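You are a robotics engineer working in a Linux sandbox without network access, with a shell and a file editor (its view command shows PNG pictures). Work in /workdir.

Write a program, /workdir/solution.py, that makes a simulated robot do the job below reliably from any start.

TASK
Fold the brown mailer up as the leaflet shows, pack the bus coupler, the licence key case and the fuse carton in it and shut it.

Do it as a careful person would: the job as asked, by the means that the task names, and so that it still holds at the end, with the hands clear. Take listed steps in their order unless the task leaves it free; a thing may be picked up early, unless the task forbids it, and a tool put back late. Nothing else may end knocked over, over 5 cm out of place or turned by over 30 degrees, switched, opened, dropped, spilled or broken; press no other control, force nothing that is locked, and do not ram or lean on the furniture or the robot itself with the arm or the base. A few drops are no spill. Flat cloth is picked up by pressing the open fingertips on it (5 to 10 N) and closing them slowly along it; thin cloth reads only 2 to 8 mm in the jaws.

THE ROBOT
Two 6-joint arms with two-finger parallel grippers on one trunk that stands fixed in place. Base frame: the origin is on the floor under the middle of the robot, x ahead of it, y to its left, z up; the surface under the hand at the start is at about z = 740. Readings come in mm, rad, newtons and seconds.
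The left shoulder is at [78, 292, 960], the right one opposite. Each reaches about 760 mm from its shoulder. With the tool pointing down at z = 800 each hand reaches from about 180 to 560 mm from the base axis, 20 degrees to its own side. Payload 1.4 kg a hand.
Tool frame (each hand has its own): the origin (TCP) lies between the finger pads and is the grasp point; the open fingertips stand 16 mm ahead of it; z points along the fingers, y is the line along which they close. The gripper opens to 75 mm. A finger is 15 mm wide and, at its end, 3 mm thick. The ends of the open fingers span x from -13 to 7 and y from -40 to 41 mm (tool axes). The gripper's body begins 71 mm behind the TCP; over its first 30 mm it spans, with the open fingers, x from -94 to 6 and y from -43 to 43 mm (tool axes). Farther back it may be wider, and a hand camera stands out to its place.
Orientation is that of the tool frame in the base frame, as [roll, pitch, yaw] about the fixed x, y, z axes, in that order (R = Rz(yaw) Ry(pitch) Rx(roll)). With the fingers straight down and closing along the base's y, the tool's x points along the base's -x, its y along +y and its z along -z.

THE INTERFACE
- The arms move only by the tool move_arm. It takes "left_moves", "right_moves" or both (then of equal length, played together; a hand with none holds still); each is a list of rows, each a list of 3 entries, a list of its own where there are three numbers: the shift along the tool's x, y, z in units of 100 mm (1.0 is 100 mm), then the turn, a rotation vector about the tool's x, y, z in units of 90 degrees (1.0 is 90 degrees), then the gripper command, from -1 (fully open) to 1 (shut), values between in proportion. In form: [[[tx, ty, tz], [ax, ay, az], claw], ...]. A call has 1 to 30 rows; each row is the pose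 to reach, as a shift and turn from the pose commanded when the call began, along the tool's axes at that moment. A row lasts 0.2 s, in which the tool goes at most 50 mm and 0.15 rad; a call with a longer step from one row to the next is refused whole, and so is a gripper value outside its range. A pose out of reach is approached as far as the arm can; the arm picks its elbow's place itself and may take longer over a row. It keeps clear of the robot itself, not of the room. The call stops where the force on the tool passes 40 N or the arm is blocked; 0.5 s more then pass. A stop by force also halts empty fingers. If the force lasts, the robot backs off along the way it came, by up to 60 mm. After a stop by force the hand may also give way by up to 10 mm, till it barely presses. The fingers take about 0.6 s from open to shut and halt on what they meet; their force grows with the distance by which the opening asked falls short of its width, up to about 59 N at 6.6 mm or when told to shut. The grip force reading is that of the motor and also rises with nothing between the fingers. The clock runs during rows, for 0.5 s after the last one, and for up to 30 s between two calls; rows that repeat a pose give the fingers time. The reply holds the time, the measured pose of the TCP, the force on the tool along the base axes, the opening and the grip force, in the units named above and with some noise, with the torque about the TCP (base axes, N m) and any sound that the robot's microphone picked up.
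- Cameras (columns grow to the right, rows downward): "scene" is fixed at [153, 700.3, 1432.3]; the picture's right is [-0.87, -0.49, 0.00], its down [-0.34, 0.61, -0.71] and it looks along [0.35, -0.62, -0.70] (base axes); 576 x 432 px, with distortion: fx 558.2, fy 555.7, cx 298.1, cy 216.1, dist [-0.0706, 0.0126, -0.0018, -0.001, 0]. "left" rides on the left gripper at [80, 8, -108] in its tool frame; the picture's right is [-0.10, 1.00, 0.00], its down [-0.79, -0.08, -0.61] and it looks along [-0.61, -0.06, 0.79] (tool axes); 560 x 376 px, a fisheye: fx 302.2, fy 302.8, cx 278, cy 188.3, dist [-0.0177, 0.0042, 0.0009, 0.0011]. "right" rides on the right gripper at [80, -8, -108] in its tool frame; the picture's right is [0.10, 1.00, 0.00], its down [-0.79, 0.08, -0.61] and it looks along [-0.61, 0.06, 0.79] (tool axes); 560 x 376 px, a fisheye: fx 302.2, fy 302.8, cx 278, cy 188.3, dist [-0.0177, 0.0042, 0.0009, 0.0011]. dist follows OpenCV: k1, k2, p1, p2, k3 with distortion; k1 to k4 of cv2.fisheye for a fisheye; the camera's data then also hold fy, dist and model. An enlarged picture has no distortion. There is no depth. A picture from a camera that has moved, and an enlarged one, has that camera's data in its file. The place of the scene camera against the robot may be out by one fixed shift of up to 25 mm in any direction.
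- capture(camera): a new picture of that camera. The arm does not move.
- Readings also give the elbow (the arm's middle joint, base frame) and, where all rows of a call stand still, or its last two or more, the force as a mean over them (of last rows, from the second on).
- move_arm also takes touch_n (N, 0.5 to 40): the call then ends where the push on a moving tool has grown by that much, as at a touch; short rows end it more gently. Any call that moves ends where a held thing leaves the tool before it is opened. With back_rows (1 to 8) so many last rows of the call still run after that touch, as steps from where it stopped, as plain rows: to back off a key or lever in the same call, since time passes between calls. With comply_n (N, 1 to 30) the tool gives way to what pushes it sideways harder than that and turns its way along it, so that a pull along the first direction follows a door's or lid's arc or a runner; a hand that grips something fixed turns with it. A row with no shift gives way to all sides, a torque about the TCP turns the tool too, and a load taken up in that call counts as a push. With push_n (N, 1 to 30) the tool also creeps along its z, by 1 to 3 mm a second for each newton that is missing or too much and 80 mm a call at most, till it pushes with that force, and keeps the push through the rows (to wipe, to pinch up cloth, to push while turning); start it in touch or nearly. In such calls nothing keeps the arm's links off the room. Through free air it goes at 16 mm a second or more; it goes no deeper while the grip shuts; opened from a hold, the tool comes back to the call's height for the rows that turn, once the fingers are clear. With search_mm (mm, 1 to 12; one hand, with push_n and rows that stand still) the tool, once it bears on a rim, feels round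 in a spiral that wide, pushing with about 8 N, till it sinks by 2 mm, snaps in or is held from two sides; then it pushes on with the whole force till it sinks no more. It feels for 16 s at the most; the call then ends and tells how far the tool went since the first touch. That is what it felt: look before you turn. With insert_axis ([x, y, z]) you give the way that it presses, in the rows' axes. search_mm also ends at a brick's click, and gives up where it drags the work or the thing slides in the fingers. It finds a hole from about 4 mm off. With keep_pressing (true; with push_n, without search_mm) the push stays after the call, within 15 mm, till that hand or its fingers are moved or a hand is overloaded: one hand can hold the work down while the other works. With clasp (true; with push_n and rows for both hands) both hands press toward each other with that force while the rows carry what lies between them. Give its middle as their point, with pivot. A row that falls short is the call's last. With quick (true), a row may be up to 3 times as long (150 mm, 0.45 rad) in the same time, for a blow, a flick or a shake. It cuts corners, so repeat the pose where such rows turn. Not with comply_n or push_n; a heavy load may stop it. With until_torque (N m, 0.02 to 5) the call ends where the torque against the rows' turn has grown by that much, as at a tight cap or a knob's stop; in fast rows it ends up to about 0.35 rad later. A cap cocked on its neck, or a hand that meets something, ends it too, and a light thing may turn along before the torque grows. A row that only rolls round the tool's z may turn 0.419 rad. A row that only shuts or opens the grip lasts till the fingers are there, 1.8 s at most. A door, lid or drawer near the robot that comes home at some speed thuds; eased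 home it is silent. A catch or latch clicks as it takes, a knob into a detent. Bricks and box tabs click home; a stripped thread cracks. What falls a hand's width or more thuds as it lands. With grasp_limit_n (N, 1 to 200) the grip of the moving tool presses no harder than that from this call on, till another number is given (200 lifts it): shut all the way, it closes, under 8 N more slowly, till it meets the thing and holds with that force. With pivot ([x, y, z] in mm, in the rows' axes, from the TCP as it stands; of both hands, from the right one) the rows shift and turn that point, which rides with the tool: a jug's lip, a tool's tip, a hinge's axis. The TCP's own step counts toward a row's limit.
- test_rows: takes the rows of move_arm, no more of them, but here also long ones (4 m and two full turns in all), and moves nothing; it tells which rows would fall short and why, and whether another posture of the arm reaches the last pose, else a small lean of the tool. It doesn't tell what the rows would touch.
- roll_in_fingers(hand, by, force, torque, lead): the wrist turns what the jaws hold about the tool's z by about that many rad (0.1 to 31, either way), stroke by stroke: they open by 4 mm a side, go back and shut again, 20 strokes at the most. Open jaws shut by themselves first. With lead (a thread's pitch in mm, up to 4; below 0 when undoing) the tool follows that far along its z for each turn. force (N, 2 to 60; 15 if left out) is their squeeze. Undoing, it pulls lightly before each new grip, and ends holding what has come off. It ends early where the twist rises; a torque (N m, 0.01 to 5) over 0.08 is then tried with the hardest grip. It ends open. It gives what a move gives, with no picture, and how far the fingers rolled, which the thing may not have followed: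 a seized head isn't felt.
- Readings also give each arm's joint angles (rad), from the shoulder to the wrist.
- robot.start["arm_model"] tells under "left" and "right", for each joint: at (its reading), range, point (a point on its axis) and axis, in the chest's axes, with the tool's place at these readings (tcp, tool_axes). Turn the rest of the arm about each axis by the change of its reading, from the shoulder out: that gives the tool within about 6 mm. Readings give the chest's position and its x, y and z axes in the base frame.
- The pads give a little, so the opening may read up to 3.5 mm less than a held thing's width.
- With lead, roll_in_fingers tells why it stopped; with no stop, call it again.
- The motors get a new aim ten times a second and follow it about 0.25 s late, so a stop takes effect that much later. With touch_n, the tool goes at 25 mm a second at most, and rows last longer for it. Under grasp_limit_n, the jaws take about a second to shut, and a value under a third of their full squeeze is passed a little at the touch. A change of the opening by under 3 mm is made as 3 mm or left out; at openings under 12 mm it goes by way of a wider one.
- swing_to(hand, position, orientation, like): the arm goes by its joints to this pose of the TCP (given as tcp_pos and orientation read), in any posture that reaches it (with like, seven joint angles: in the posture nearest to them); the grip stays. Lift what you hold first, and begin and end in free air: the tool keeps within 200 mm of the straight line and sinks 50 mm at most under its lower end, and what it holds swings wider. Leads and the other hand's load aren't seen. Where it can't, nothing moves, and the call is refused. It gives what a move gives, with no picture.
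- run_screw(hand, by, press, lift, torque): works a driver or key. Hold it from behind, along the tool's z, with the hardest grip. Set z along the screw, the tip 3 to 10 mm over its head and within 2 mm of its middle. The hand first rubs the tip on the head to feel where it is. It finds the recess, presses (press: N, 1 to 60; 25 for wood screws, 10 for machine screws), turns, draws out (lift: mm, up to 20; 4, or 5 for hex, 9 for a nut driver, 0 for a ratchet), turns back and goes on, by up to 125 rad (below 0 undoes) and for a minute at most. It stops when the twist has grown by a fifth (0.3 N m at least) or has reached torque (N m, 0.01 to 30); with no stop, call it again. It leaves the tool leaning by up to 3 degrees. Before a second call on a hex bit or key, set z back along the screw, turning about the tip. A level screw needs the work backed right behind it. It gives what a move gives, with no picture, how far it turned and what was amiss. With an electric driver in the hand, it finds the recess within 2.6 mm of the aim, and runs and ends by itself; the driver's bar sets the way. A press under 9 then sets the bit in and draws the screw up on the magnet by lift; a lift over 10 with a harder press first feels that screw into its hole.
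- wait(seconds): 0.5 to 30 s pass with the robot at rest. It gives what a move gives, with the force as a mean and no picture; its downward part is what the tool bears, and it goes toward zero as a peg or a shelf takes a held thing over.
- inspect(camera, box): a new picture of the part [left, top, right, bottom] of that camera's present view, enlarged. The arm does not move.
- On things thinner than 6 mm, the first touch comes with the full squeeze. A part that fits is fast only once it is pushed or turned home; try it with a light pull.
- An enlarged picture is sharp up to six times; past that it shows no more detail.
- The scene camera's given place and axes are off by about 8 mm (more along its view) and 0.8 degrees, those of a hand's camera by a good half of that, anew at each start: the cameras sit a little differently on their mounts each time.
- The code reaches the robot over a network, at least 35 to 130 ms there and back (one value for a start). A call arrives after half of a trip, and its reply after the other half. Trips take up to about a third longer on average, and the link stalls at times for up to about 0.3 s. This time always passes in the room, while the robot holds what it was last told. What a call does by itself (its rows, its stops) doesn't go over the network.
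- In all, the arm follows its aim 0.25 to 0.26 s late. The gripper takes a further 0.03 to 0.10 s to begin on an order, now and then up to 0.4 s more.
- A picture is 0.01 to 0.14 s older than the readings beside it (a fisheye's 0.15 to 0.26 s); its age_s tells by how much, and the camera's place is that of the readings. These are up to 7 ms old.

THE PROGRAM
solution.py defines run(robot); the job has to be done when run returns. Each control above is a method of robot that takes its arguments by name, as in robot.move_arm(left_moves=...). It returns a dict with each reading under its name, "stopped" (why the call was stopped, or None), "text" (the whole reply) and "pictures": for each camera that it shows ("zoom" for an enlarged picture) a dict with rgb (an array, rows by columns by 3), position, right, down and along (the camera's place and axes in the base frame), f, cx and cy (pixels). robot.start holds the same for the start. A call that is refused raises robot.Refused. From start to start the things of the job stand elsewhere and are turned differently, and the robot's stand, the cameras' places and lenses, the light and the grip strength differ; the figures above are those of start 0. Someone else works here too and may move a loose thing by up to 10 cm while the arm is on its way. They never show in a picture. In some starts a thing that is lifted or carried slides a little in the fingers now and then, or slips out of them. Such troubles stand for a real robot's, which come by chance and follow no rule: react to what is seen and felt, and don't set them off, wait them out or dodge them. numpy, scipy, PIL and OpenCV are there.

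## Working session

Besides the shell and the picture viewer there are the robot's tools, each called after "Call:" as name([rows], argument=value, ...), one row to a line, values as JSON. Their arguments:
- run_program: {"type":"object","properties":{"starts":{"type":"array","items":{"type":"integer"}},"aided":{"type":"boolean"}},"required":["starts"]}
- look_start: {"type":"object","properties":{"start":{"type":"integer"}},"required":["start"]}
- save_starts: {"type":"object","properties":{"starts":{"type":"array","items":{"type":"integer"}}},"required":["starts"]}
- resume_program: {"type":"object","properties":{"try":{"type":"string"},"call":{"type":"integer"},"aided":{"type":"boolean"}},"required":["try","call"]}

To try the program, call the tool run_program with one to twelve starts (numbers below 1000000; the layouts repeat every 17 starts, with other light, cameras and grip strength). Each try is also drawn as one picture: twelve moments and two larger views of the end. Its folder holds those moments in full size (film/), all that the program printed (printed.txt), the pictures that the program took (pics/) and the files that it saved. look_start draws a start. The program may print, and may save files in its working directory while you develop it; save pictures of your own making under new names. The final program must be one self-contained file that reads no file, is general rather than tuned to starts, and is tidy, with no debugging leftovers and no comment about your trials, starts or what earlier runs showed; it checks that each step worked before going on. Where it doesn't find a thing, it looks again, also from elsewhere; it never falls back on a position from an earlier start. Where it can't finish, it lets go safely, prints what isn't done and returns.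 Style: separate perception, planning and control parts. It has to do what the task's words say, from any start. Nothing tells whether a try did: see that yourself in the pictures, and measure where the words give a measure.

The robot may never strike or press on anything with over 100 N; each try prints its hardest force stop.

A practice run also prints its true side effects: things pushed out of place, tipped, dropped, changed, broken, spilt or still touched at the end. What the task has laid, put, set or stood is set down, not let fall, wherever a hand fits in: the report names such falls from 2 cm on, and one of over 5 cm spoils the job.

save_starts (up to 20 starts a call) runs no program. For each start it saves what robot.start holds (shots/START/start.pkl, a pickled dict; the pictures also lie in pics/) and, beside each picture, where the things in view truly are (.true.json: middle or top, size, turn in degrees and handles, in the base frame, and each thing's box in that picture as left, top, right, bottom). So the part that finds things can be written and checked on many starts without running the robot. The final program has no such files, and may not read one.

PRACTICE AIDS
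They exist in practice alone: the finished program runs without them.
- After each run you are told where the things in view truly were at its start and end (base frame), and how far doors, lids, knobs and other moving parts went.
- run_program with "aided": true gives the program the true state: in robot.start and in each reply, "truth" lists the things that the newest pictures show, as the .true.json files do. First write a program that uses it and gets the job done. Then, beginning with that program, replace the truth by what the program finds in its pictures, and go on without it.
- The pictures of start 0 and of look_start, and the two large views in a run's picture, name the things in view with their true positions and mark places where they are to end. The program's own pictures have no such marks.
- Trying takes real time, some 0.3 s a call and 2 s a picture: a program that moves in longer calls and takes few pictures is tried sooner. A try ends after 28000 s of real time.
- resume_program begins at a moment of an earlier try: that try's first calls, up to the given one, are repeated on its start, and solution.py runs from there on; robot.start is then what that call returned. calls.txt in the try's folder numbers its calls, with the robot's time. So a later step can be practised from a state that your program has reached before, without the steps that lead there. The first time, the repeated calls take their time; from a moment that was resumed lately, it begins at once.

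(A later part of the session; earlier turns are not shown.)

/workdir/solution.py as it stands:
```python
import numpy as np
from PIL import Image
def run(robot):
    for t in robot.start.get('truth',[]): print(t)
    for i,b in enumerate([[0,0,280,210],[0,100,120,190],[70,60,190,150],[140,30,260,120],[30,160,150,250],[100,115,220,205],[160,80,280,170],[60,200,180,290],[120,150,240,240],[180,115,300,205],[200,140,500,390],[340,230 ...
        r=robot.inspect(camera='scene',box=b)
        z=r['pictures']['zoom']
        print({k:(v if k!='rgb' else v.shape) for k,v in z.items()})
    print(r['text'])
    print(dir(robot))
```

```bash
cd /workdir; ls -R runs/002_start0 | head -80; cat runs/002_start0/calls.txt; head -c 6000 runs/002_start0/printed.txt
```

```text
runs/002_start0:
calls.txt
film
film.png
pics
printed.txt
solution.py

runs/002_start0/film:
00_0s.png
01_0s.png
02_0s.png
03_0s.png
04_0s.png
05_0s.png
06_1s.png
07_1s.png
08_1s.png
09_1s.png
10_1s.png
11_1s.png

runs/002_start0/pics:
000_left.json
000_left.png
000_right.json
000_right.png
000_scene.json
000_scene.png
001_zoom.json
001_zoom.png
002_zoom.json
002_zoom.png
003_zoom.json
003_zoom.png
004_zoom.json
004_zoom.png
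005_zoom.json
005_zoom.png
006_zoom.json
006_zoom.png
007_zoom.json
007_zoom.png
008_zoom.json
008_zoom.png
009_zoom.json
009_zoom.png
010_zoom.json
010_zoom.png
011_zoom.json
011_zoom.png
012_zoom.json
012_zoom.png
013_zoom.json
013_zoom.png
014_zoom.json
014_zoom.png
1 0.1 s inspect
2 0.2 s inspect
3 0.3 s inspect
4 0.4 s inspect
5 0.5 s inspect
6 0.6 s inspect
7 0.7 s inspect
8 0.8 s inspect
9 0.9 s inspect
10 1.0 s inspect
11 1.1 s inspect
12 1.2 s inspect
13 1.3 s inspect
14 1.4 s inspect
{'name': 'brown mailer', 'centre': [322.0, 86.0, 741.0], 'size': [176.0, 103.0, 3.0], 'yaw': -57.0, 'tilt': 0, 'foot_top_z': [740.0, 743.0]}
{'name': 'bus coupler', 'centre': [506.0, -125.0, 748.0], 'size': [78.0, 46.0, 16.0], 'yaw': 82.0, 'tilt': 0, 'foot_top_z': [740.0, 756.0]}
{'name': 'brown mailer inside', 'top': [325.0, 89.0, 743.0], 'size': [132.0, 76.0], 'yaw': -57.0}
{'name': 'licence key case', 'centre': [243.0, -199.0, 748.0], 'size': [72.0, 44.0, 16.0], 'yaw': 92.0, 'tilt': 0, 'foot_top_z': [740.0, 756.0]}
{'name': 'fuse carton', 'centre': [509.0, 365.0, 748.0], 'size': [70.0, 40.0, 16.0], 'yaw': 171.0, 'tilt': 0, 'foot_top_z': [740.0, 756.0]}
{'name': 'brown mailer right front ear', 'centre': [308.0, -50.0, 741.0], 'handles': [[320.0, -62.0, 741.0]], 'moves': 'turns', 'axis': [-0.84, -0.54, 0.0], 'pivot': [294.0, -32.0, 741.0], 'now': -0.0, 'shut_open': [90.0, 0.0]}
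{'name': 'brown mailer right outer wall', 'centre': [389.0, -18.0, 741.0], 'moves': 'turns', 'axis': [-0.84, -0.54, 0.0], 'pivot': [370.0, 12.0, 741.0], 'now': -0.0, 'shut_open': [90.0, 0.0]}
{'name': 'brown mailer right wall top', 'centre': [410.0, -51.0, 741.0], 'moves': 'turns', 'axis': [-0.84, -0.54, 0.0], 'pivot': [408.0, -48.0, 741.0], 'now': -0.0, 'shut_open': [90.0, 0.0]}
{'name': 'brown mailer right inner wall', 'centre': [430.0, -82.0, 741.0], 'handles': [[445.0, -106.0, 741.0]], 'moves': 'turns', 'axis': [-0.84, -0.54, 0.0], 'pivot': [412.0, -53.0, 741.0], 'now': -0.0, 'shut_open': [90.0, 0.0]}
{'name': 'brown mailer front wall', 'centre': [249.0, 40.0, 741.0], 'moves': 'turns', 'axis': [-0.54, 0.84, 0.0], 'pivot': [279.0, 59.0, 741.0], 'now': 0.0, 'shut_open': [90.0, 0.0]}
{'name': 'brown mailer left outer wall', 'centre': [255.0, 191.0, 741.0], 'moves': 'turns', 'axis': [0.84, 0.54, 0.0], 'pivot': [274.0, 161.0, 741.0], 'now': -0.0, 'shut_open': [90.0, 0.0]}
{'name': 'brown mailer right back ear', 'centre': [452.0, 42.0, 741.0], 'handles': [[458.0, 26.0, 741.0]], 'moves': 'turns', 'axis': [-0.84, -0.54, 0.0], 'pivot': [442.0, 62.0, 741.0], 'now': 0.0, 'shut_open': [90.0, 0.0]}
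{'name': 'brown mailer left wall top', 'centre': [234.0, 223.0, 741.0], 'moves': 'turns', 'axis': [0.84, 0.54, 0.0], 'pivot': [236.0, 220.0, 741.0], 'now': -0.0, 'shut_open': [90.0, 0.0]}
{'name': 'brown mailer left back ear', 'centre': [336.0, 223.0, 741.0], 'handles': [[324.0, 235.0, 741.0]], 'moves': 'turns', 'axis': [0.84, 0.54, 0.0], 'pivot': [350.0, 205.0, 741.0], 'now': 0.0, 'shut_open': [90.0, 0.0]}
{'name': 'brown mailer left inner wall', 'centre': [214.0, 255.0, 741.0], 'handles': [[199.0, 278.0, 741.0]], 'moves': 'turns', 'axis': [0.84, 0.54, 0.0], 'pivot': [232.0, 226.0, 741.0], 'now': -0.0, 'shut_open': [90.0, 0.0]}
{'name': 'brown mailer left front ear', 'centre': [192.0, 131.0, 741.0], 'handles': [[186.0, 147.0, 741.0]], 'moves': 'turns', 'axis': [0.84, 0.54, 0.0], 'pivot': [202.0, 110.0, 741.0], 'now': -0.0, 'shut_open': [90.0, 0.0]}
{'position': array([ 153. ,  700.3, 1432.3]), 'right': array([-0.8729, -0.4879,  0.    ]), 'down': array([-0.3422,  0.6123, -0.7128]), 'along': array([ 0.3478, -0.6222, -0.7014]), 'f': 1116.3, 'cx': 612.1, 'cy': 446.1, 'age_s': 0.069, 'rgb': (435, 576, 3)}
{'position': array([ 153. ,  700.3, 1432.3]), 'right': array([-0.8729, -0.4879,  0.    ]), 'down': array([-0.3422,  0.6123, -0.7128]), 'along': array([ 0.3478, -0.6222, -0.7014]), 'f': 2570.8, 'cx': 1401.1, 'cy': 551.4, 'age_s': 0.035, 'rgb': (435, 576, 3)}
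{'position': array([ 153. ,  700.3, 1432.3]), 'right': array([-0.8729, -0.4879,  0.    ]), 'down': array([-0.3422,  0.6123, -0.7128]), 'along': array([ 0.3478, -0.6222, -0.7014]), 'f': 2612.1, 'cx': 1083.2, 'cy': 745.3, 'age_s': 0.068, 'rgb': (435, 576, 3)}
{'position': array([ 153. ,  700.3, 1432.3]), 'right': array([-0.8729, -0.4879,  0.    ]), 'down': array([-0.3422,  0.6123, -0.7128]), 'along': array([ 0.3478, -0.6222, -0.7014]), 'f': 2633.2, 'cx': 754.9, 'cy': 890.9, 'age_s': 0.034, 'rgb': (435, 576, 3)}
{'position': array([ 153. ,  700.3, 1432.3]), 'right': array([-0.8729, -0.4879,  0.    ]), 'down': array([-0.3422,  0.6123, -0.7128]), 'along': array([ 0.3478, -0.6222, -0.7014]), 'f': 2603.0, 'cx': 1269.3, 'cy': 268.9, 'age_s': 0.057, 'rgb': (435, 576, 3)}
{'position': array([ 153. ,  700.3, 1432.3]), 'right': array([-0.8729, -0.4879,  0.    ]), 'down': array([-0.3422,  0.6123, -0.7128]), 'along': array([ 0.3478, -0.6222, -0.7014]), 'f': 2639.7, 'cx': 945.6, 'cy': 485.8, 'age_s': 0.09, 'rgb': (435, 576, 3)}
{'position': array([ 153. ,  700.3, 1432.3]), 'right': array([-0.8729, -0.4879,  0.    ]), 'down': array([-0.3422,  0.6123, -0.7128]), 'along': array([ 0.3478, -0.6222, -0.7014]), 'f': 2660.3, 'cx': 662.3, 'cy': 655.5, 'age_s': 0.066, 'rgb': (435, 576, 3)}
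{'position': array([ 153. ,  700.3, 1432.3]), 'right': array([-0.8729, -0.4879,  0.    ]), 'down': array([-0.3422,  0.6123, -0.7128]), 'along': array([ 0.3478, -0.6222, -0.7014]), 'f': 2615.7, 'cx': 1130.5, 'cy': 78.6, 'age_s': 0.089, 'rgb': (435, 576, 3)}
{'position': array([ 153. ,  700.3, 1432.3]), 'right': array([-0.8729, -0.4879,  0.    ]), 'down': array([-0.3422,  0.6123, -0.7128]), 'along': array([ 0.3478, -0.6222, -0.7014]), 'f': 2654.6, 'cx': 852.5, 'cy': 318.4, 'age_s': 0.055, 'rgb': (435, 576, 3)}
{'position': array([ 153. ,  700.3, 1432.3]), 'right': array([-0.8729, -0.4879,  0.    ]), 'down': array([-0.3422,  0.6123, -0.7128]), 'along': array([ 0.3478, -0.6222, -0.7014]), 'f': 2669.8, 'cx': 566.9, 'cy': 487.8, 'age_s': 0.088, 'rgb': (435, 576, 3)}
{'position': array([ 153. ,  700.3, 1432.3]), 'right': array([-0.8729, -0.4879,  0.    ]), 'down': array([-0.3422,  0.6123, -0.7128]), 'along': array([ 0.3478, -0.6222, -0.7014]), 'f': 951.9, 'cx': 196.9, 'cy': 131.4, 'age_s': 0.044, 'rgb': (435, 576, 3)}
{'position': array([ 153. ,  700.3, 1432.3]), 'right': array([-0.8729, -0.4879,  0.    ]), 'down': array([-0.3422,  0.6123, -0.7128]), 'along': array([ 0.3478, -0.6222, -0.7014]), 'f': 2643.4, 'cx': -198.6, 'c
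```

```bash
cd /workdir; python3 -c "
from PIL import Image
im=Image.new('RGB',(576*3,435*3))
for i in range(9):
    im.paste(Image.open(f'runs/002_start0/pics/{i+2:03d}_zoom.png'),((i%3)*576,(i//3)*435))
im.save('tmp/a.png')
im=Image.new('RGB',(576*2,435*2))
for i in range(4):
    im.paste(Image.open(f'runs/002_start0/pics/{i+11:03d}_zoom.png'),((i%2)*576,(i//2)*435))
im.save('tmp/b.png')
"
```

```text
(no output)
```

View /workdir/tmp/a.png

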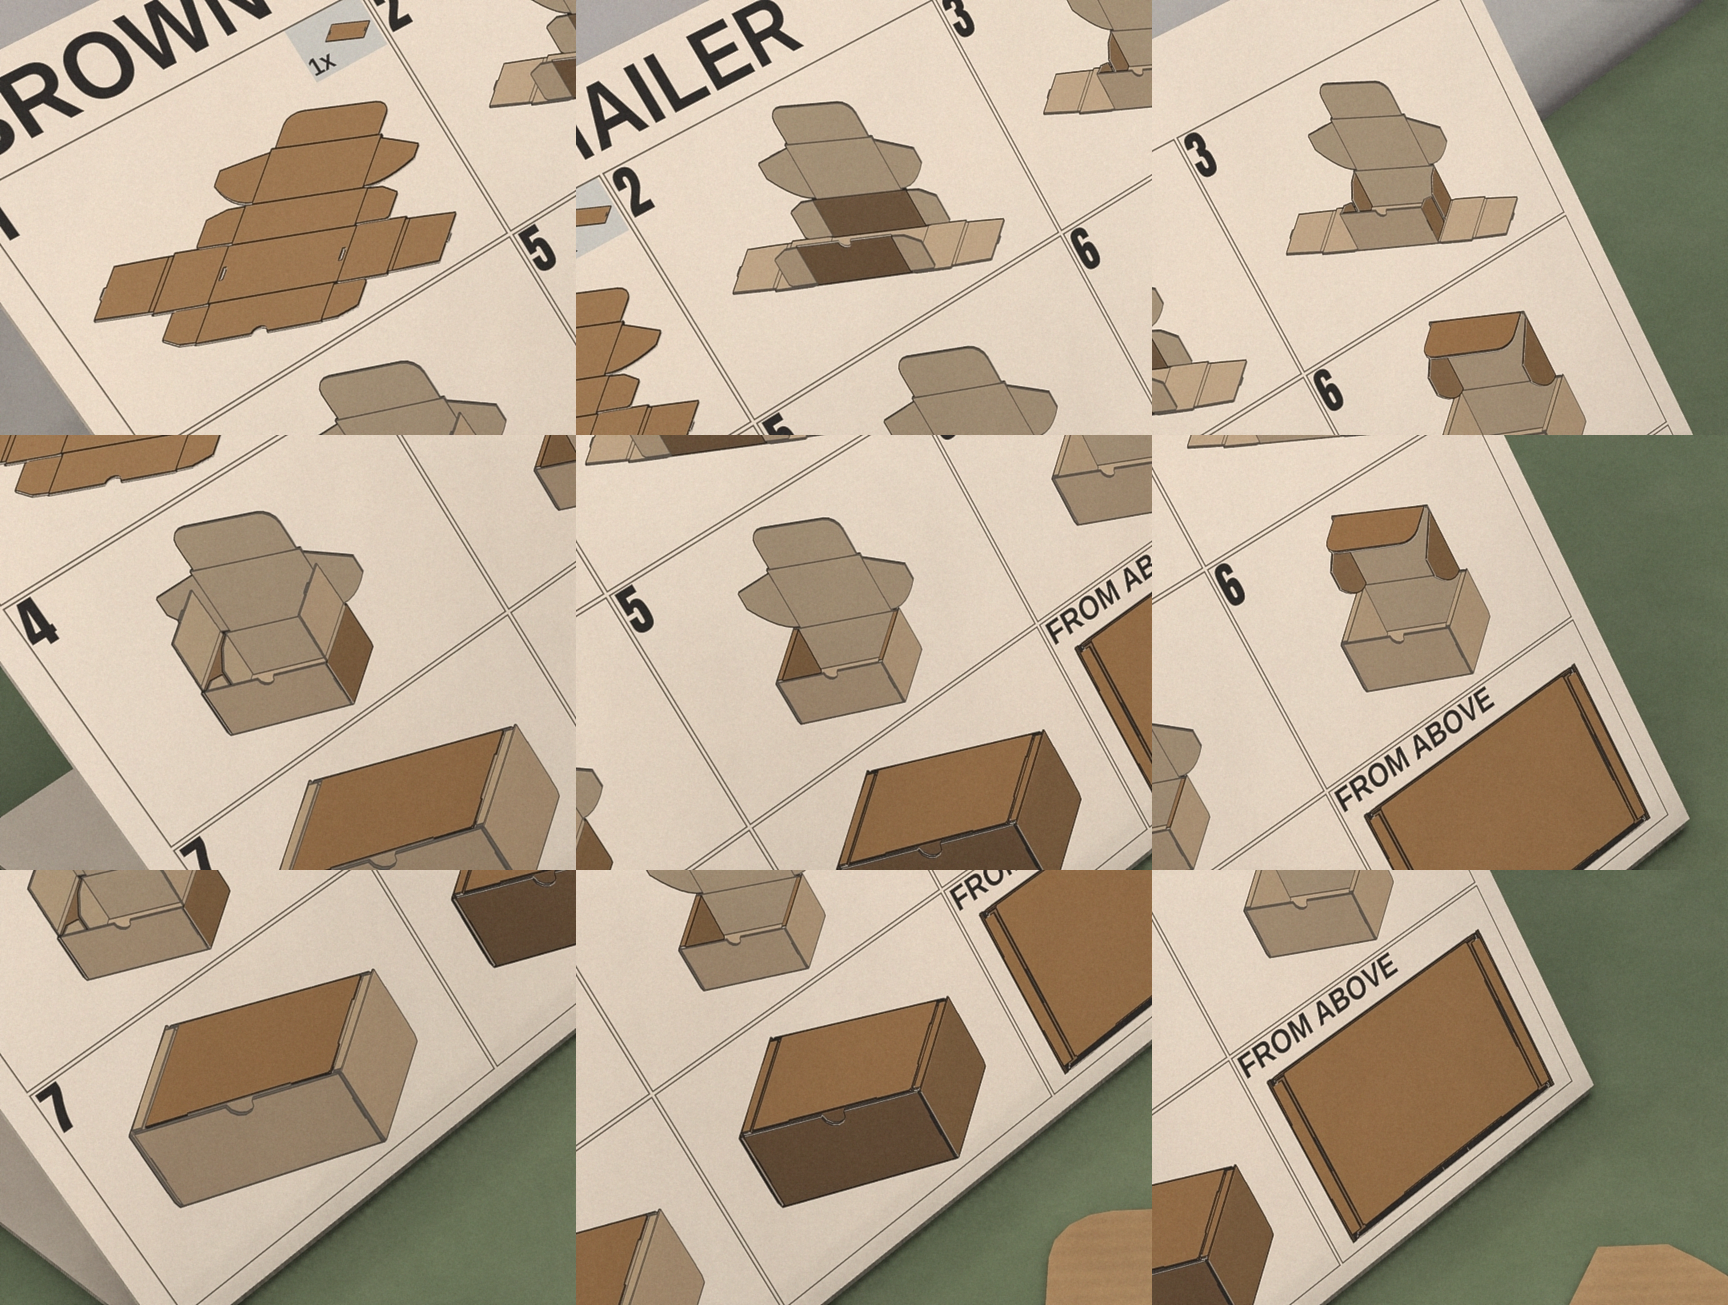

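View /workdir/tmp/b.png

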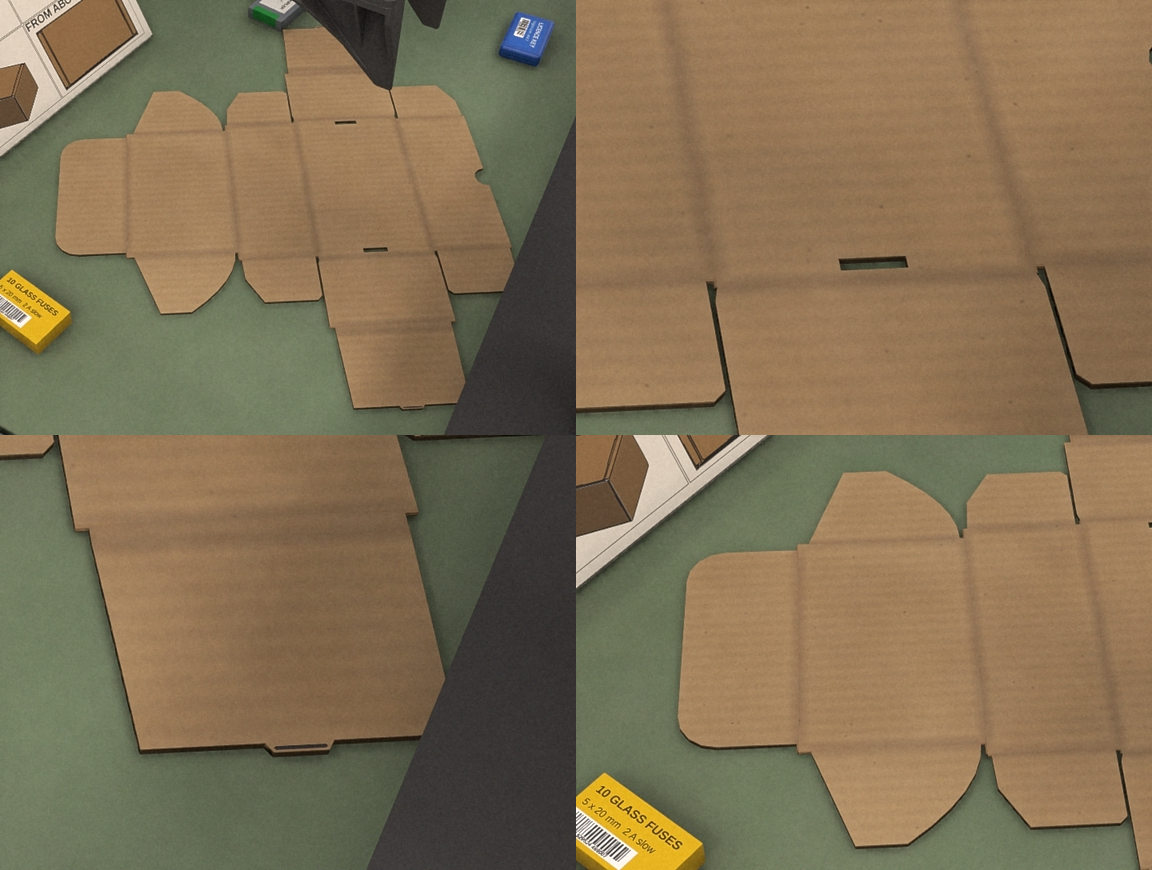

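View /workdir/runs/002_start0/film.png

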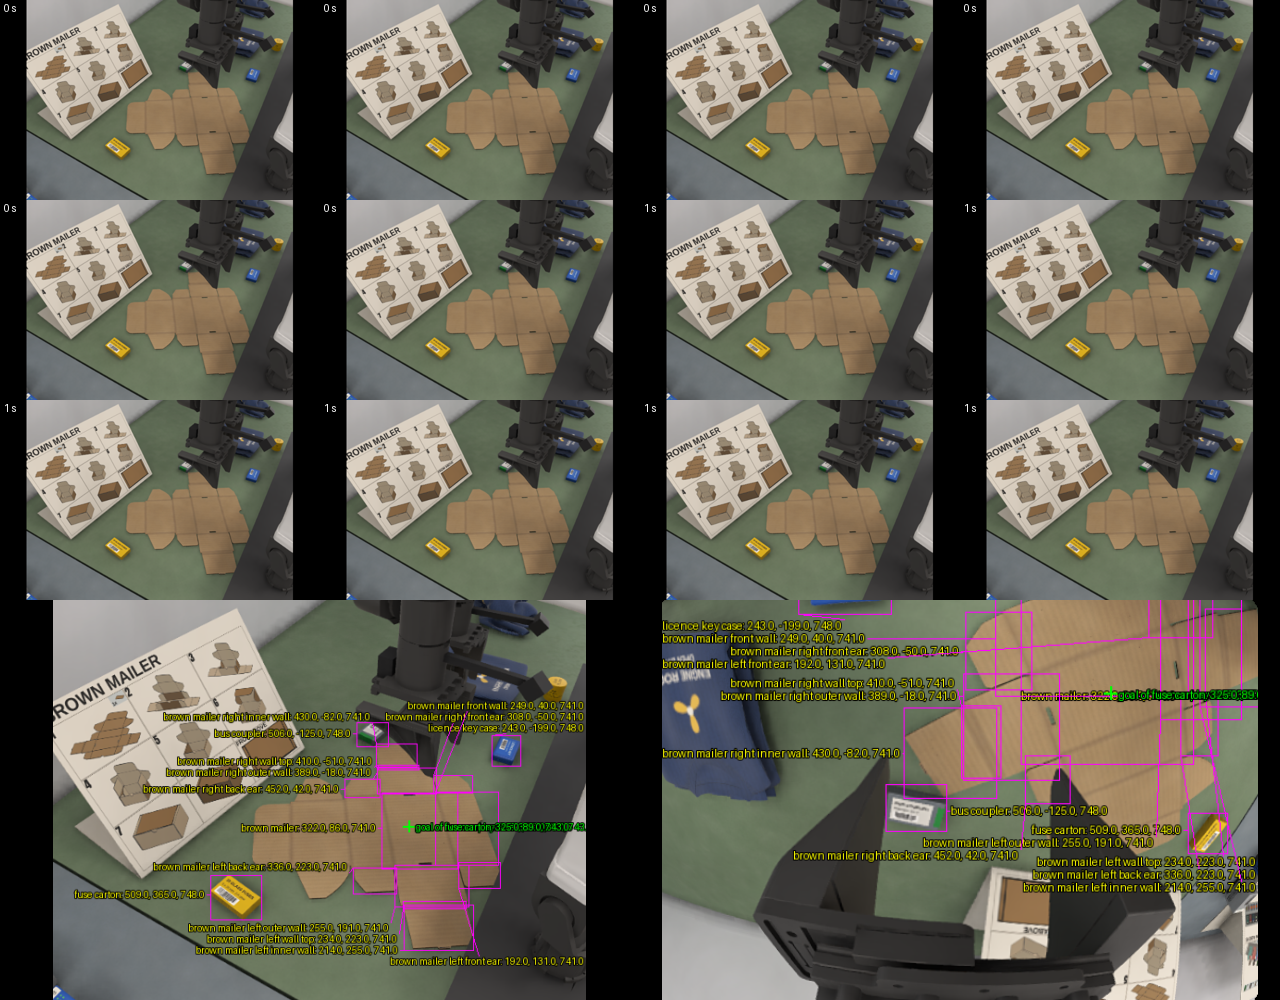

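```bash
cd /workdir; python3 -c "
import json,glob,numpy as np,collections
A=collections.defaultdict(list)
for s in range(17):
    T={}
    for f in glob.glob(f'shots/{s}/pics/*.true.json'):
        for t in json.load(open(f))['things']: T[t['name']]=t
    m=T['brown mailer']; c=np.array(m['centre']); 
    a=np.radians(m['yaw']); R=np.array([[np.cos(a),-np.sin(a),0],[np.sin(a),np.cos(a),0],[0,0,1]])
    for n,t in T.items():
        if 'moves' in t: A[n[13:]].append(np.r_[R.T@(np.array(t['centre'])-c),R.T@(np.array(t['pivot'])-c),R.T@np.array(t['axis']),R.T@(np.array(t.get('handles',[c])[0])-c),t['shut_open']])
np.set_printoptions(suppress=True,linewidth=200)
for n,v in sorted(A.items()):
    v=np.array(v); print('%-18s'%n,len(v),np.round(v.mean(0),1),np.round(v.std(0).max(),1))
import pickle
for s in range(17):
    d=pickle.load(open(f'shots/{s}/start.pkl','rb'))
    p=d['pictures']['scene']
    print(s,d['left_tcp_pos'],d['right_tcp_pos'],d['left_orientation'],d['chest position'],p['position'],p['f'],p['model'],p['rgb'].shape,d['pictures']['left']['f'])
"

```

```text
back wall          12 [-0.4 87.3  0.  -0.2 51.6  0.   1.   0.   0.   0.   0.   0.  90.   0. ] 0.6
front wall         13 [ -0.1 -86.6   0.   -0.1 -51.5   0.   -1.   -0.    0.    0.    0.    0.   90.    0. ] 0.7
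left back ear      14 [-108.    85.4    0.   -85.1   87.7    0.    -0.     1.     0.  -124.7   81.6    0.    90.     0. ] 0.7
left front ear     15 [-107.8  -85.7    0.   -84.8  -87.8    0.    -0.     1.     0.  -124.4  -82.1    0.    90.     0. ] 0.7
left inner wall    13 [-200.8   -0.2    0.  -166.2   -0.2    0.    -0.     1.     0.  -228.1   -0.2    0.    90.     0. ] 1.0
left lid wing      6 [-103.7  171.2    0.   -77.7  170.7    0.    -0.     1.     0.  -131.8  180.2    0.    90.     0. ] 1.0
left outer wall    15 [-124.2   -0.     0.   -88.4   -0.1    0.    -0.     1.     0.     0.     0.     0.    90.     0. ] 0.7
left wall top      15 [-162.9   -0.3    0.  -159.4   -0.4    0.    -0.     1.     0.     0.     0.     0.    90.     0. ] 0.7
lid                4 [ -0.4 172.7   0.   -0.3 122.9   0.    1.    0.    0.    0.    0.    0.   90.    0. ] 0.7
right back ear     10 [107.5  85.7   0.   84.8  87.7   0.    0.   -1.    0.  124.2  82.    0.   90.    0. ] 0.7
right front ear    15 [107.8 -85.1   0.   85.  -87.4   0.    0.   -1.    0.  124.6 -81.4   0.   90.    0. ] 0.6
right inner wall   14 [200.6   0.3   0.  165.9   0.2   0.    0.   -1.    0.  228.    0.5   0.   90.    0. ] 1.1
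right lid wing     6 [102.5 171.9   0.   76.5 170.9   0.    0.   -1.    0.  130.5 181.    0.   90.    0. ] 1.1
right outer wall   14 [123.9   0.2   0.   88.3   0.1   0.    0.   -1.    0.    0.    0.    0.   90.    0. ] 0.9
right wall top     14 [162.7   0.2   0.  159.2   0.3   0.    0.   -1.    0.    0.    0.    0.   90.    0. ] 1.0
tuck flap          3 [ -1.3 254.4   0.   -1.2 222.    0.    1.    0.    0.   -1.6 278.1   0.   90.    0. ] 0.6
0 [275.8, 188.4, 1013.8] [324.7, -77.7, 951.1] [3.138, 0.002, 3.141] [0.2, 0.2, 959.9] [ 153.   700.3 1432.3] 558.2 radial (432, 576, 3) 302.2
1 [321.1, 228.3, 952.2] [268.0, -52.3, 990.4] [-3.138, -0.005, -3.138] [-0.1, 0.0, 960.0] [ 356.2 -661.2 1365.1] 451.7 radial (432, 576, 3) 302.2
2 [308.7, 125.7, 952.0] [316.5, -106.4, 951.1] [-3.137, -0.001, 3.14] [0.1, 0.0, 960.1] [ 341.6  503.1 1584.7] 492.6 radial (432, 576, 3) 302.2
3 [308.4, 129.6, 972.4] [307.7, -127.9, 952.7] [3.135, 0.0, 3.141] [-0.0, -0.0, 960.2] [ 197.8 1318.8 1839.3] 558.2 radial (432, 576, 3) 302.2
4 [310.0, 122.2, 1003.9] [309.7, -124.5, 952.1] [-3.138, -0.002, 3.14] [0.1, -0.1, 959.9] [ 109.1 1008.7 1685.9] 558.2 radial (432, 576, 3) 302.2
5 [326.9, 219.5, 1000.8] [260.7, -78.4, 1018.1] [-3.138, -0.005, 3.142] [-0.2, 0.2, 960.0] [ 307.2 -445.9 1551. ] 428.4 radial (432, 576, 3) 302.2
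6 [337.0, 203.1, 950.9] [353.8, -173.9, 951.5] [3.134, -0.014, 3.141] [-0.2, 0.0, 959.9] [ 307.6  691.6 1403. ] 496.9 radial (432, 576, 3) 302.2
7 [319.3, 93.8, 952.0] [304.4, -136.5, 1009.9] [-3.138, -0.002, 3.14] [-0.0, 0.1, 959.9] [  34.5  933.4 2152.4] 558.2 radial (432, 576, 3) 302.2
8 [271.2, 19.9, 988.9] [361.7, -302.9, 951.2] [-3.137, -0.003, 3.138] [-0.1, -0.1, 959.9] [ 299.1  637.6 1418.2] 558.2 radial (432, 576, 3) 302.2
9 [282.8, 177.5, 1014.2] [270.3, -44.8, 991.8] [3.138, 0.0, 3.141] [0.1, 0.0, 959.9] [  -2.3  669.5 1408.8] 429.3 radial (432, 576, 3) 302.2
10 [329.8, 220.8, 952.4] [277.7, -442.9, 951.3] [-3.141, 0.01, -3.138] [-0.0, 0.1, 960.1] [ -41.2 -260.  1577.5] 510.3 radial (432, 576, 3) 302.2
11 [269.6, 45.8, 952.1] [314.4, -237.3, 1004.6] [-3.14, 0.004, 3.14] [-0.1, -0.1, 960.0] [ 186.1  563.4 1462.1] 504.9 radial (432, 576, 3) 302.2
12 [318.6, 233.1, 996.2] [315.9, -109.4, 952.3] [3.138, -0.004, -3.14] [-0.1, -0.0, 960.0] [ 168.9  819.6 1390.4] 558.2 radial (432, 576, 3) 302.2
13 [316.0, 110.1, 949.3] [293.4, -159.4, 973.4] [-3.136, -0.003, 3.14] [0.0, 0.2, 960.1] [ 341.2 -753.2 1332.6] 558.2 radial (432, 576, 3) 302.2
14 [267.1, 59.9, 983.5] [355.3, -301.0, 951.5] [3.138, 0.003, -3.141] [-0.1, 0.1, 960.0] [ 314.1  816.  1678.1] 558.2 radial (432, 576, 3) 302.2
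15 [301.8, 142.1, 982.0] [311.0, -119.5, 951.6] [-3.142, -0.006, -3.14] [-0.0, -0.1, 959.9] [ 385.3  659.6 1568.7] 452.9 radial (432, 576, 3) 302.2
16 [269.9, 42.7, 984.6] [318.3, -269.9, 951.8] [3.141, 0.002, 3.141] [-0.1, -0.1, 959.9] [   68.9 -1013.9  1541.8] 558.2 radial (432, 576, 3) 302.2
```

```bash
mkdir -p /workdir/dev; cd /workdir/dev; cat > lib0.py <<'E'
import numpy as np, pickle, cv2
from scipy.spatial.transform import Rotation as Rot, Slerp
np.set_printoptions(suppress=True,precision=1,linewidth=200)
def V(*a): return np.array(a,float)
def unit(v): v=np.asarray(v,float); return v/np.linalg.norm(v)
def Rz(d): return Rot.from_euler('z',d,degrees=True).as_matrix()
def Ry(d): return Rot.from_euler('y',d,degrees=True).as_matrix()
def Rx(d): return Rot.from_euler('x',d,degrees=True).as_matrix()
DOWN=np.diag([-1.,1,-1])
def rv(R): return Rot.from_matrix(R).as_rotvec()
def frame(z,x):
    z=unit(z); x=np.asarray(x,float); x=unit(x-z*(x@z)); return np.column_stack([x,np.cross(z,x),z])
class Dev:
    def __init__(s,robot,cmd=None):
        s.r=robot; s.last=robot.start; s.log=[]
        s.cmd={h:s.meas(h) for h in ('left','right')}
        s.claw={h:(1-2*s.last[h+'_gripper_width']/75) for h in ('left','right')}
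        s.claw={h:float(np.clip(v,-1,1)) for h,v in s.claw.items()}
        if cmd: s.cmd,s.claw=cmd
    def meas(s,h):
        return np.array(s.last[h+'_tcp_pos']),Rot.from_euler('xyz',s.last[h+'_orientation']).as_matrix()
    def keep(s,r,tag=''):
        if 'left_tcp_pos' in r: s.last=r
        s.log.append((tag,{k:v for k,v in r.items() if k!='pictures'},{h:s.cmd[h] for h in s.cmd},dict(s.claw)))
        return r
    def path(s,paths,**kw):
        """paths: hand -> list of (p,R,claw), equal length"""
        n=max(len(v) for v in paths.values())
        for i in range(0,n,30):
            a={}
            for h,P in paths.items():
                p0,R0=s.cmd[h]
                a[h+'_moves']=[[list(map(float,R0.T@(p-p0)/100)),list(map(float,rv(R0.T@R)/(np.pi/2))),float(c)] for p,R,c in P[i:i+30]]
            r=s.r.move_arm(**a,**kw)
            s.last=r
            for h,P in paths.items():
                p,R,c=P[i:i+30][-1]
                s.cmd[h]=(p,R) if not r['stopped'] else s.meas(h)
                s.claw[h]=c
            s.keep(r,'move')
            if r['stopped']: print('STOP',r['stopped']); break
        return r
    def go(s,left=None,right=None,step=30,astep=0.12,hold=0,**kw):
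        g={h:v for h,v in (('left',left),('right',right)) if v is not None}
        n=1; G={}
        for h,v in g.items():
            p0,R0=s.cmd[h]
            p=p0 if v[0] is None else np.asarray(v[0],float); R=R0 if len(v)<2 or v[1] is None else v[1]; c=s.claw[h] if len(v)<3 else v[2]
            G[h]=(p,R,c)
            n=max(n,int(np.ceil(np.linalg.norm(p-p0)/step)),int(np.ceil(np.linalg.norm(rv(R0.T@R))/astep)))
        P={}
        for h,(p,R,c) in G.items():
            p0,R0=s.cmd[h]; w=rv(R0.T@R)
            P[h]=[(p0+(p-p0)*t,R0@Rot.from_rotvec(w*t).as_matrix(),c) for t in list(np.arange(1,n+1)/n)+[1]*hold]
        return s.path(P,**kw)
    def show(s,h,tag=''):
        p,R=s.meas(h); pc,Rc=s.cmd[h]
        print(tag,h[0],'t=%.1f'%s.last['time'],'p',p,'err',p-pc,'rot',np.degrees(rv(R@Rc.T)),'F',np.array(s.last[h+'_force']),'w',s.last[h+'_gripper_width'],s.last[h+'_grip_force'])
    def zoom(s,p,half,cam='scene'):
        c=s.r.start['pictures']['scene'] if not hasattr(s,'scene') else s.scene
        d=np.asarray(p)-c['position']; z=d@c['along']; x,y=d@c['right']/z,d@c['down']/z
        k=1+c['dist'][0]*(x*x+y*y); u,v=c['cx']+c['f']*x*k,c['cy']+c['fy']*y*k; w=half*c['f']/z
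        H,W=c['rgb'].shape[:2]
        u=np.clip(u,w,W-w); v=np.clip(v,w*.75,H-w*.75)
        return s.keep(s.r.inspect(camera='scene',box=[int(u-w),int(v-w*.75),int(u+w),int(v+w*.75)]),'zoom')
    def save(s): pickle.dump(s.log,open('log.pkl','wb'))
def angles(r):
    return ' '.join('%s=%.0f'%(''.join(w[0] for w in t['name'].split()[2:]),t['now']) for t in r.get('truth',[]) if 'now' in t)
def thing(r,name):
    for t in r.get('truth',[]):
        if t['name']==name: return t
E
cat > e1.py <<'E'
def run(robot):
    d=Dev(robot)
    cam=robot.start['pictures']['scene']['position']
    r=d.go(left=((300,330,1050),DOWN),right=((420,-120,900),DOWN))
    print(r['text']); print(r.keys(), r['pictures'].keys())
    p=V(420,-120,900)
    v=unit(cam-p)
    # tool y towards the camera
    for claw in (-1,1):
        z=unit(V(0,0,-1)-v*(v@V(0,0,-1))); R=np.column_stack([np.cross(-v,z),-v,z])
        d.go(right=(p,R,claw),hold=3); d.show('right')
        d.zoom(p+R@V(-30,0,-50),150); d.zoom(p+R@V(-20,0,-25),70)
    for claw in (1,-1):
        R2=R@Rz(90)
        if R2[:,0]@v<0: R2=R@Rz(-90)
        d.go(right=(p,R2,claw),hold=3); d.show('right')
        d.zoom(p+R2@V(-30,0,-50),150); d.zoom(p+R2@V(0,0,-25),70)
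    d.go(right=(p,R),hold=3)
    d.zoom(p+R@V(-30,0,-120),260)
    r=d.keep(robot.capture(camera='right')); print(r['text'],r.keys(),angles(r))
    r=d.zoom((330,-80,741),100); print(angles(r))
    d.save()
E
cat > mk.sh <<'E'
#!/bin/bash
cd /workdir/dev; cat "$@" > ../solution.py
E
chmod +x mk.sh; ./mk.sh lib0.py e1.py
```

```text
(no output)
```

Call:
run_program(starts=[13], aided=true)

```text
start 13: the program ran to its end; ended at 16 s after 17 calls; force stops 0; side effects: none; picture: runs/003_start13/film.png
truly, at the start (base frame, mm): brown mailer middle [463.0, 64.0, 741.0], turned 124.0 degrees; bus coupler middle [301.0, -253.0, 748.0], turned -111.0 degrees; brown mailer inside top [460.0, 62.0, 743.0], turned 124.0 degrees; licence key case middle [500.0, -251.0, 748.0], turned 60.0 degrees; fuse carton middle [461.0, 307.0, 748.0], turned 95.0 degrees; brown mailer right back ear middle [332.0, 105.0, 741.0], turned to 0.0 degrees (shut 90.0, open 0.0); brown mailer right outer wall middle [393.0, 166.0, 741.0], turned to -0.0 degrees (shut 90.0, open 0.0); brown mailer right lid wing middle [263.0, 52.0, 741.0], turned to 0.0 degrees (shut 90.0, open 0.0); brown mailer right wall top middle [371.0, 198.0, 741.0], turned to -0.0 degrees (shut 90.0, open 0.0); brown mailer right inner wall middle [350.0, 230.0, 741.0], turned to -0.0 degrees (shut 90.0, open 0.0); brown mailer back wall middle [391.0, 15.0, 741.0], turned to -0.0 degrees (shut 90.0, open 0.0); brown mailer tuck flap middle [253.0, -79.0, 741.0], turned to -0.0 degrees (shut 90.0, open 0.0); brown mailer left lid wing middle [380.0, -118.0, 741.0], turned to 0.0 degrees (shut 90.0, open 0.0); brown mailer lid middle [321.0, -33.0, 741.0], turned to -0.0 degrees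 (shut 90.0, open 0.0); brown mailer right front ear middle [473.0, 201.0, 741.0], turned to -0.0 degrees (shut 90.0, open 0.0); brown mailer left back ear middle [453.0, -73.0, 741.0], turned to 0.0 degrees (shut 90.0, open 0.0)
truly, at the end (base frame, mm): brown mailer middle [463.0, 64.0, 741.0], turned 124.0 degrees; bus coupler middle [301.0, -253.0, 748.0], turned -111.0 degrees; brown mailer inside top [460.0, 62.0, 743.0], turned 124.0 degrees; licence key case middle [500.0, -251.0, 748.0], turned 60.0 degrees; fuse carton middle [461.0, 307.0, 748.0], turned 95.0 degrees; brown mailer left lid wing middle [380.0, -118.0, 741.0], turned to 0.0 degrees (shut 90.0, open 0.0); brown mailer left back ear middle [453.0, -73.0, 741.0], turned to 0.0 degrees (shut 90.0, open 0.0); brown mailer lid middle [321.0, -33.0, 741.0], turned to -0.0 degrees (shut 90.0, open 0.0); brown mailer back wall middle [391.0, 15.0, 741.0], turned to -0.0 degrees (shut 90.0, open 0.0); brown mailer left outer wall middle [533.0, -38.0, 741.0], turned to -0.0 degrees (shut 90.0, open 0.0); brown mailer left wall top middle [555.0, -70.0, 741.0], turned to -0.0 degrees (shut 90.0, open 0.0); brown mailer tuck flap middle [253.0, -79.0, 741.0], turned to -0.0 degrees (shut 90.0, open 0.0); brown mailer left inner wall middle [577.0, -102.0, 741.0], turned to -0.0 degrees (shut 90.0, open 0.0); brown mailer right lid wing middle [263.0, 52.0, 741.0], turned to 0.0 degrees (shut 90.0, open 0.0); brown mailer left front ear middle [595.0, 23.0, 741.0], turned to -0.0 degrees (shut 90.0, open 0.0); brown mailer right back ear middle [332.0, 105.0, 741.0], turned to 0.0 degrees (shut 90.0, open 0.0)
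truly, parts that move: brown mailer right back ear turns from 90 (shut) to 0 (open) degrees: 0 at the start, 0 to 0 on the way, 0 at the end; brown mailer right outer wall turns from 90 (shut) to 0 (open) degrees: -0 at the start, -0 to -0 on the way, -0 at the end; brown mailer right lid wing turns from 90 (shut) to 0 (open) degrees: 0 at the start, 0 to 0 on the way, 0 at the end; brown mailer right wall top turns from 90 (shut) to 0 (open) degrees: -0 at the start, -0 to -0 on the way, -0 at the end; brown mailer right inner wall turns from 90 (shut) to 0 (open) degrees: -0 at the start, -0 to -0 on the way, -0 at the end; brown mailer back wall turns from 90 (shut) to 0 (open) degrees: -0 at the start, -0 to -0 on the way, -0 at the end; brown mailer tuck flap turns from 90 (shut) to 0 (open) degrees: -0 at the start, -0 to -0 on the way, -0 at the end; brown mailer left lid wing turns from 90 (shut) to 0 (open) degrees: 0 at the start, 0 to 0 on the way, 0 at the end
time: 2.2
left_tcp_pos: [314.3, 297.0, 1030.3]
left_orientation: [3.14, 0.037, 3.138]
left_force: [-0.6, -0.3, -1.6]
left_moment: [-0.03, -0.19, 0.02]
left_gripper_width: 75.0
left_grip_force: 0.1
left_joint angles: [0.012, 0.084, 0.0, 1.532, 1.489, 1.573, 0.009]
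left_elbow: [102.0, 299.1, 1223.0]
left hand out of reach, approached as far as the arm can: row 8 (row 8: joint 4 at its end (1 is at the shoulder); short by 9.0 mm and 0.0 rad)
right_tcp_pos: [404.8, -123.8, 909.5]
right_orientation: [3.135, 0.005, 3.14]
right_force: [-4.0, -0.6, -0.9]
right_moment: [0.02, -0.03, 0.03]
right_gripper_width: 75.0
right_grip_force: 0.0
right_joint angles: [0.424, 0.623, 0.0, 1.285, 1.227, 1.567, 0.426]
right_elbow: [219.0, -227.9, 1173.9]
left joints allow a turn about the tool's z of: [1.92, -1.92]
right joints allow a turn about the tool's z of: [1.571, -2.618]
chest position: [0.0, 0.2, 960.1]
chest axes: [[1.0, 0.0, 0.0], [0.0, 1.0, 0.0], [0.0, 0.0, 1.0]]
dict_keys(['stopped', 'text', 'time', 'left_tcp_pos', 'left_orientation', 'left_force', 'left_moment', 'left_gripper_width', 'left_grip_force', 'left_joint angles', 'left_elbow', 'left hand out of reach, approached as far as the arm can', 'right_tcp_pos', 'right_orientation', 'right_force', 'right_moment', 'right_gripper_width', 'right_grip_force', 'right_joint angles', 'right_elbow', "left joints allow a turn about the tool's z of", "right joints allow a turn about the tool's z of", 'chest position', 'chest axes', 'truth', 'pictures']) dict_keys([])
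 r t=3.5 p [ 405.6 -125.7  908.2] err [-14.4  -5.7   8.2] rot [14.9 -1.4  3.2] F [-4.7 -3.6 -1.2] w 75.0 0.1
 r t=5.4 p [ 405.8 -125.7  907.5] err [-14.2  -5.7   7.5] rot [14.8 -1.4  3.2] F [-1.3 -0.9 -0.2] w 0.0 40.4
 r t=9.5 p [ 404.8 -126.6  904.7] err [-15.2  -6.6   4.7] rot [14.2 -1.   2.8] F [ 1.7  1.1 -0.6] w 0.0 39.8
 r t=11.5 p [ 404.5 -125.7  905. ] err [-15.5  -5.7   5. ] rot [14.3 -1.   2.8] F [ 0.1 -0.3 -0.5] w 75.0 0.0
taken dict_keys(['stopped', 'text', 'taken', 'truth', 'pictures']) llw=0 lbe=0 l=-0 bw=-0 low=-0 lwt=-0 tf=-0 liw=-0 rlw=0 lfe=-0 rbe=0
llw=0 lbe=0 l=-0 bw=-0 low=-0 lwt=-0 tf=-0 liw=-0 rlw=0 lfe=-0 rbe=0
```

```bash
cd /workdir; cat > dev/mont.py <<'E'
import sys,glob
from PIL import Image, ImageDraw
# usage: mont.py out cols scale files...
out,cols,sc=sys.argv[1],int(sys.argv[2]),float(sys.argv[3]); fs=sys.argv[4:]
w,h=int(576*sc),int(435*sc)
im=Image.new('RGB',(w*cols,h*((len(fs)+cols-1)//cols)))
for i,f in enumerate(fs):
    a=Image.open(f).convert('RGB'); k=min(w/a.width,h/a.height); a=a.resize((int(a.width*k),int(a.height*k)),Image.LANCZOS)
    ImageDraw.Draw(a).text((3,2),f.split('/')[-1][:-4],fill=(255,255,0))
    im.paste(a,((i%cols)*w,(i//cols)*h))
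im.save(out)
E
ls runs/003_start13/pics/*.png; python3 dev/mont.py tmp/a.png 3 1 $(ls runs/003_start13/pics/*zoom.png | head -9)
```

```text
runs/003_start13/pics/000_left.png
runs/003_start13/pics/000_right.png
runs/003_start13/pics/000_scene.png
runs/003_start13/pics/003_zoom.png
runs/003_start13/pics/004_zoom.png
runs/003_start13/pics/007_zoom.png
runs/003_start13/pics/008_zoom.png
runs/003_start13/pics/010_zoom.png
runs/003_start13/pics/011_zoom.png
runs/003_start13/pics/014_zoom.png
runs/003_start13/pics/015_zoom.png
runs/003_start13/pics/017_zoom.png
runs/003_start13/pics/018_right.png
runs/003_start13/pics/019_zoom.png
```

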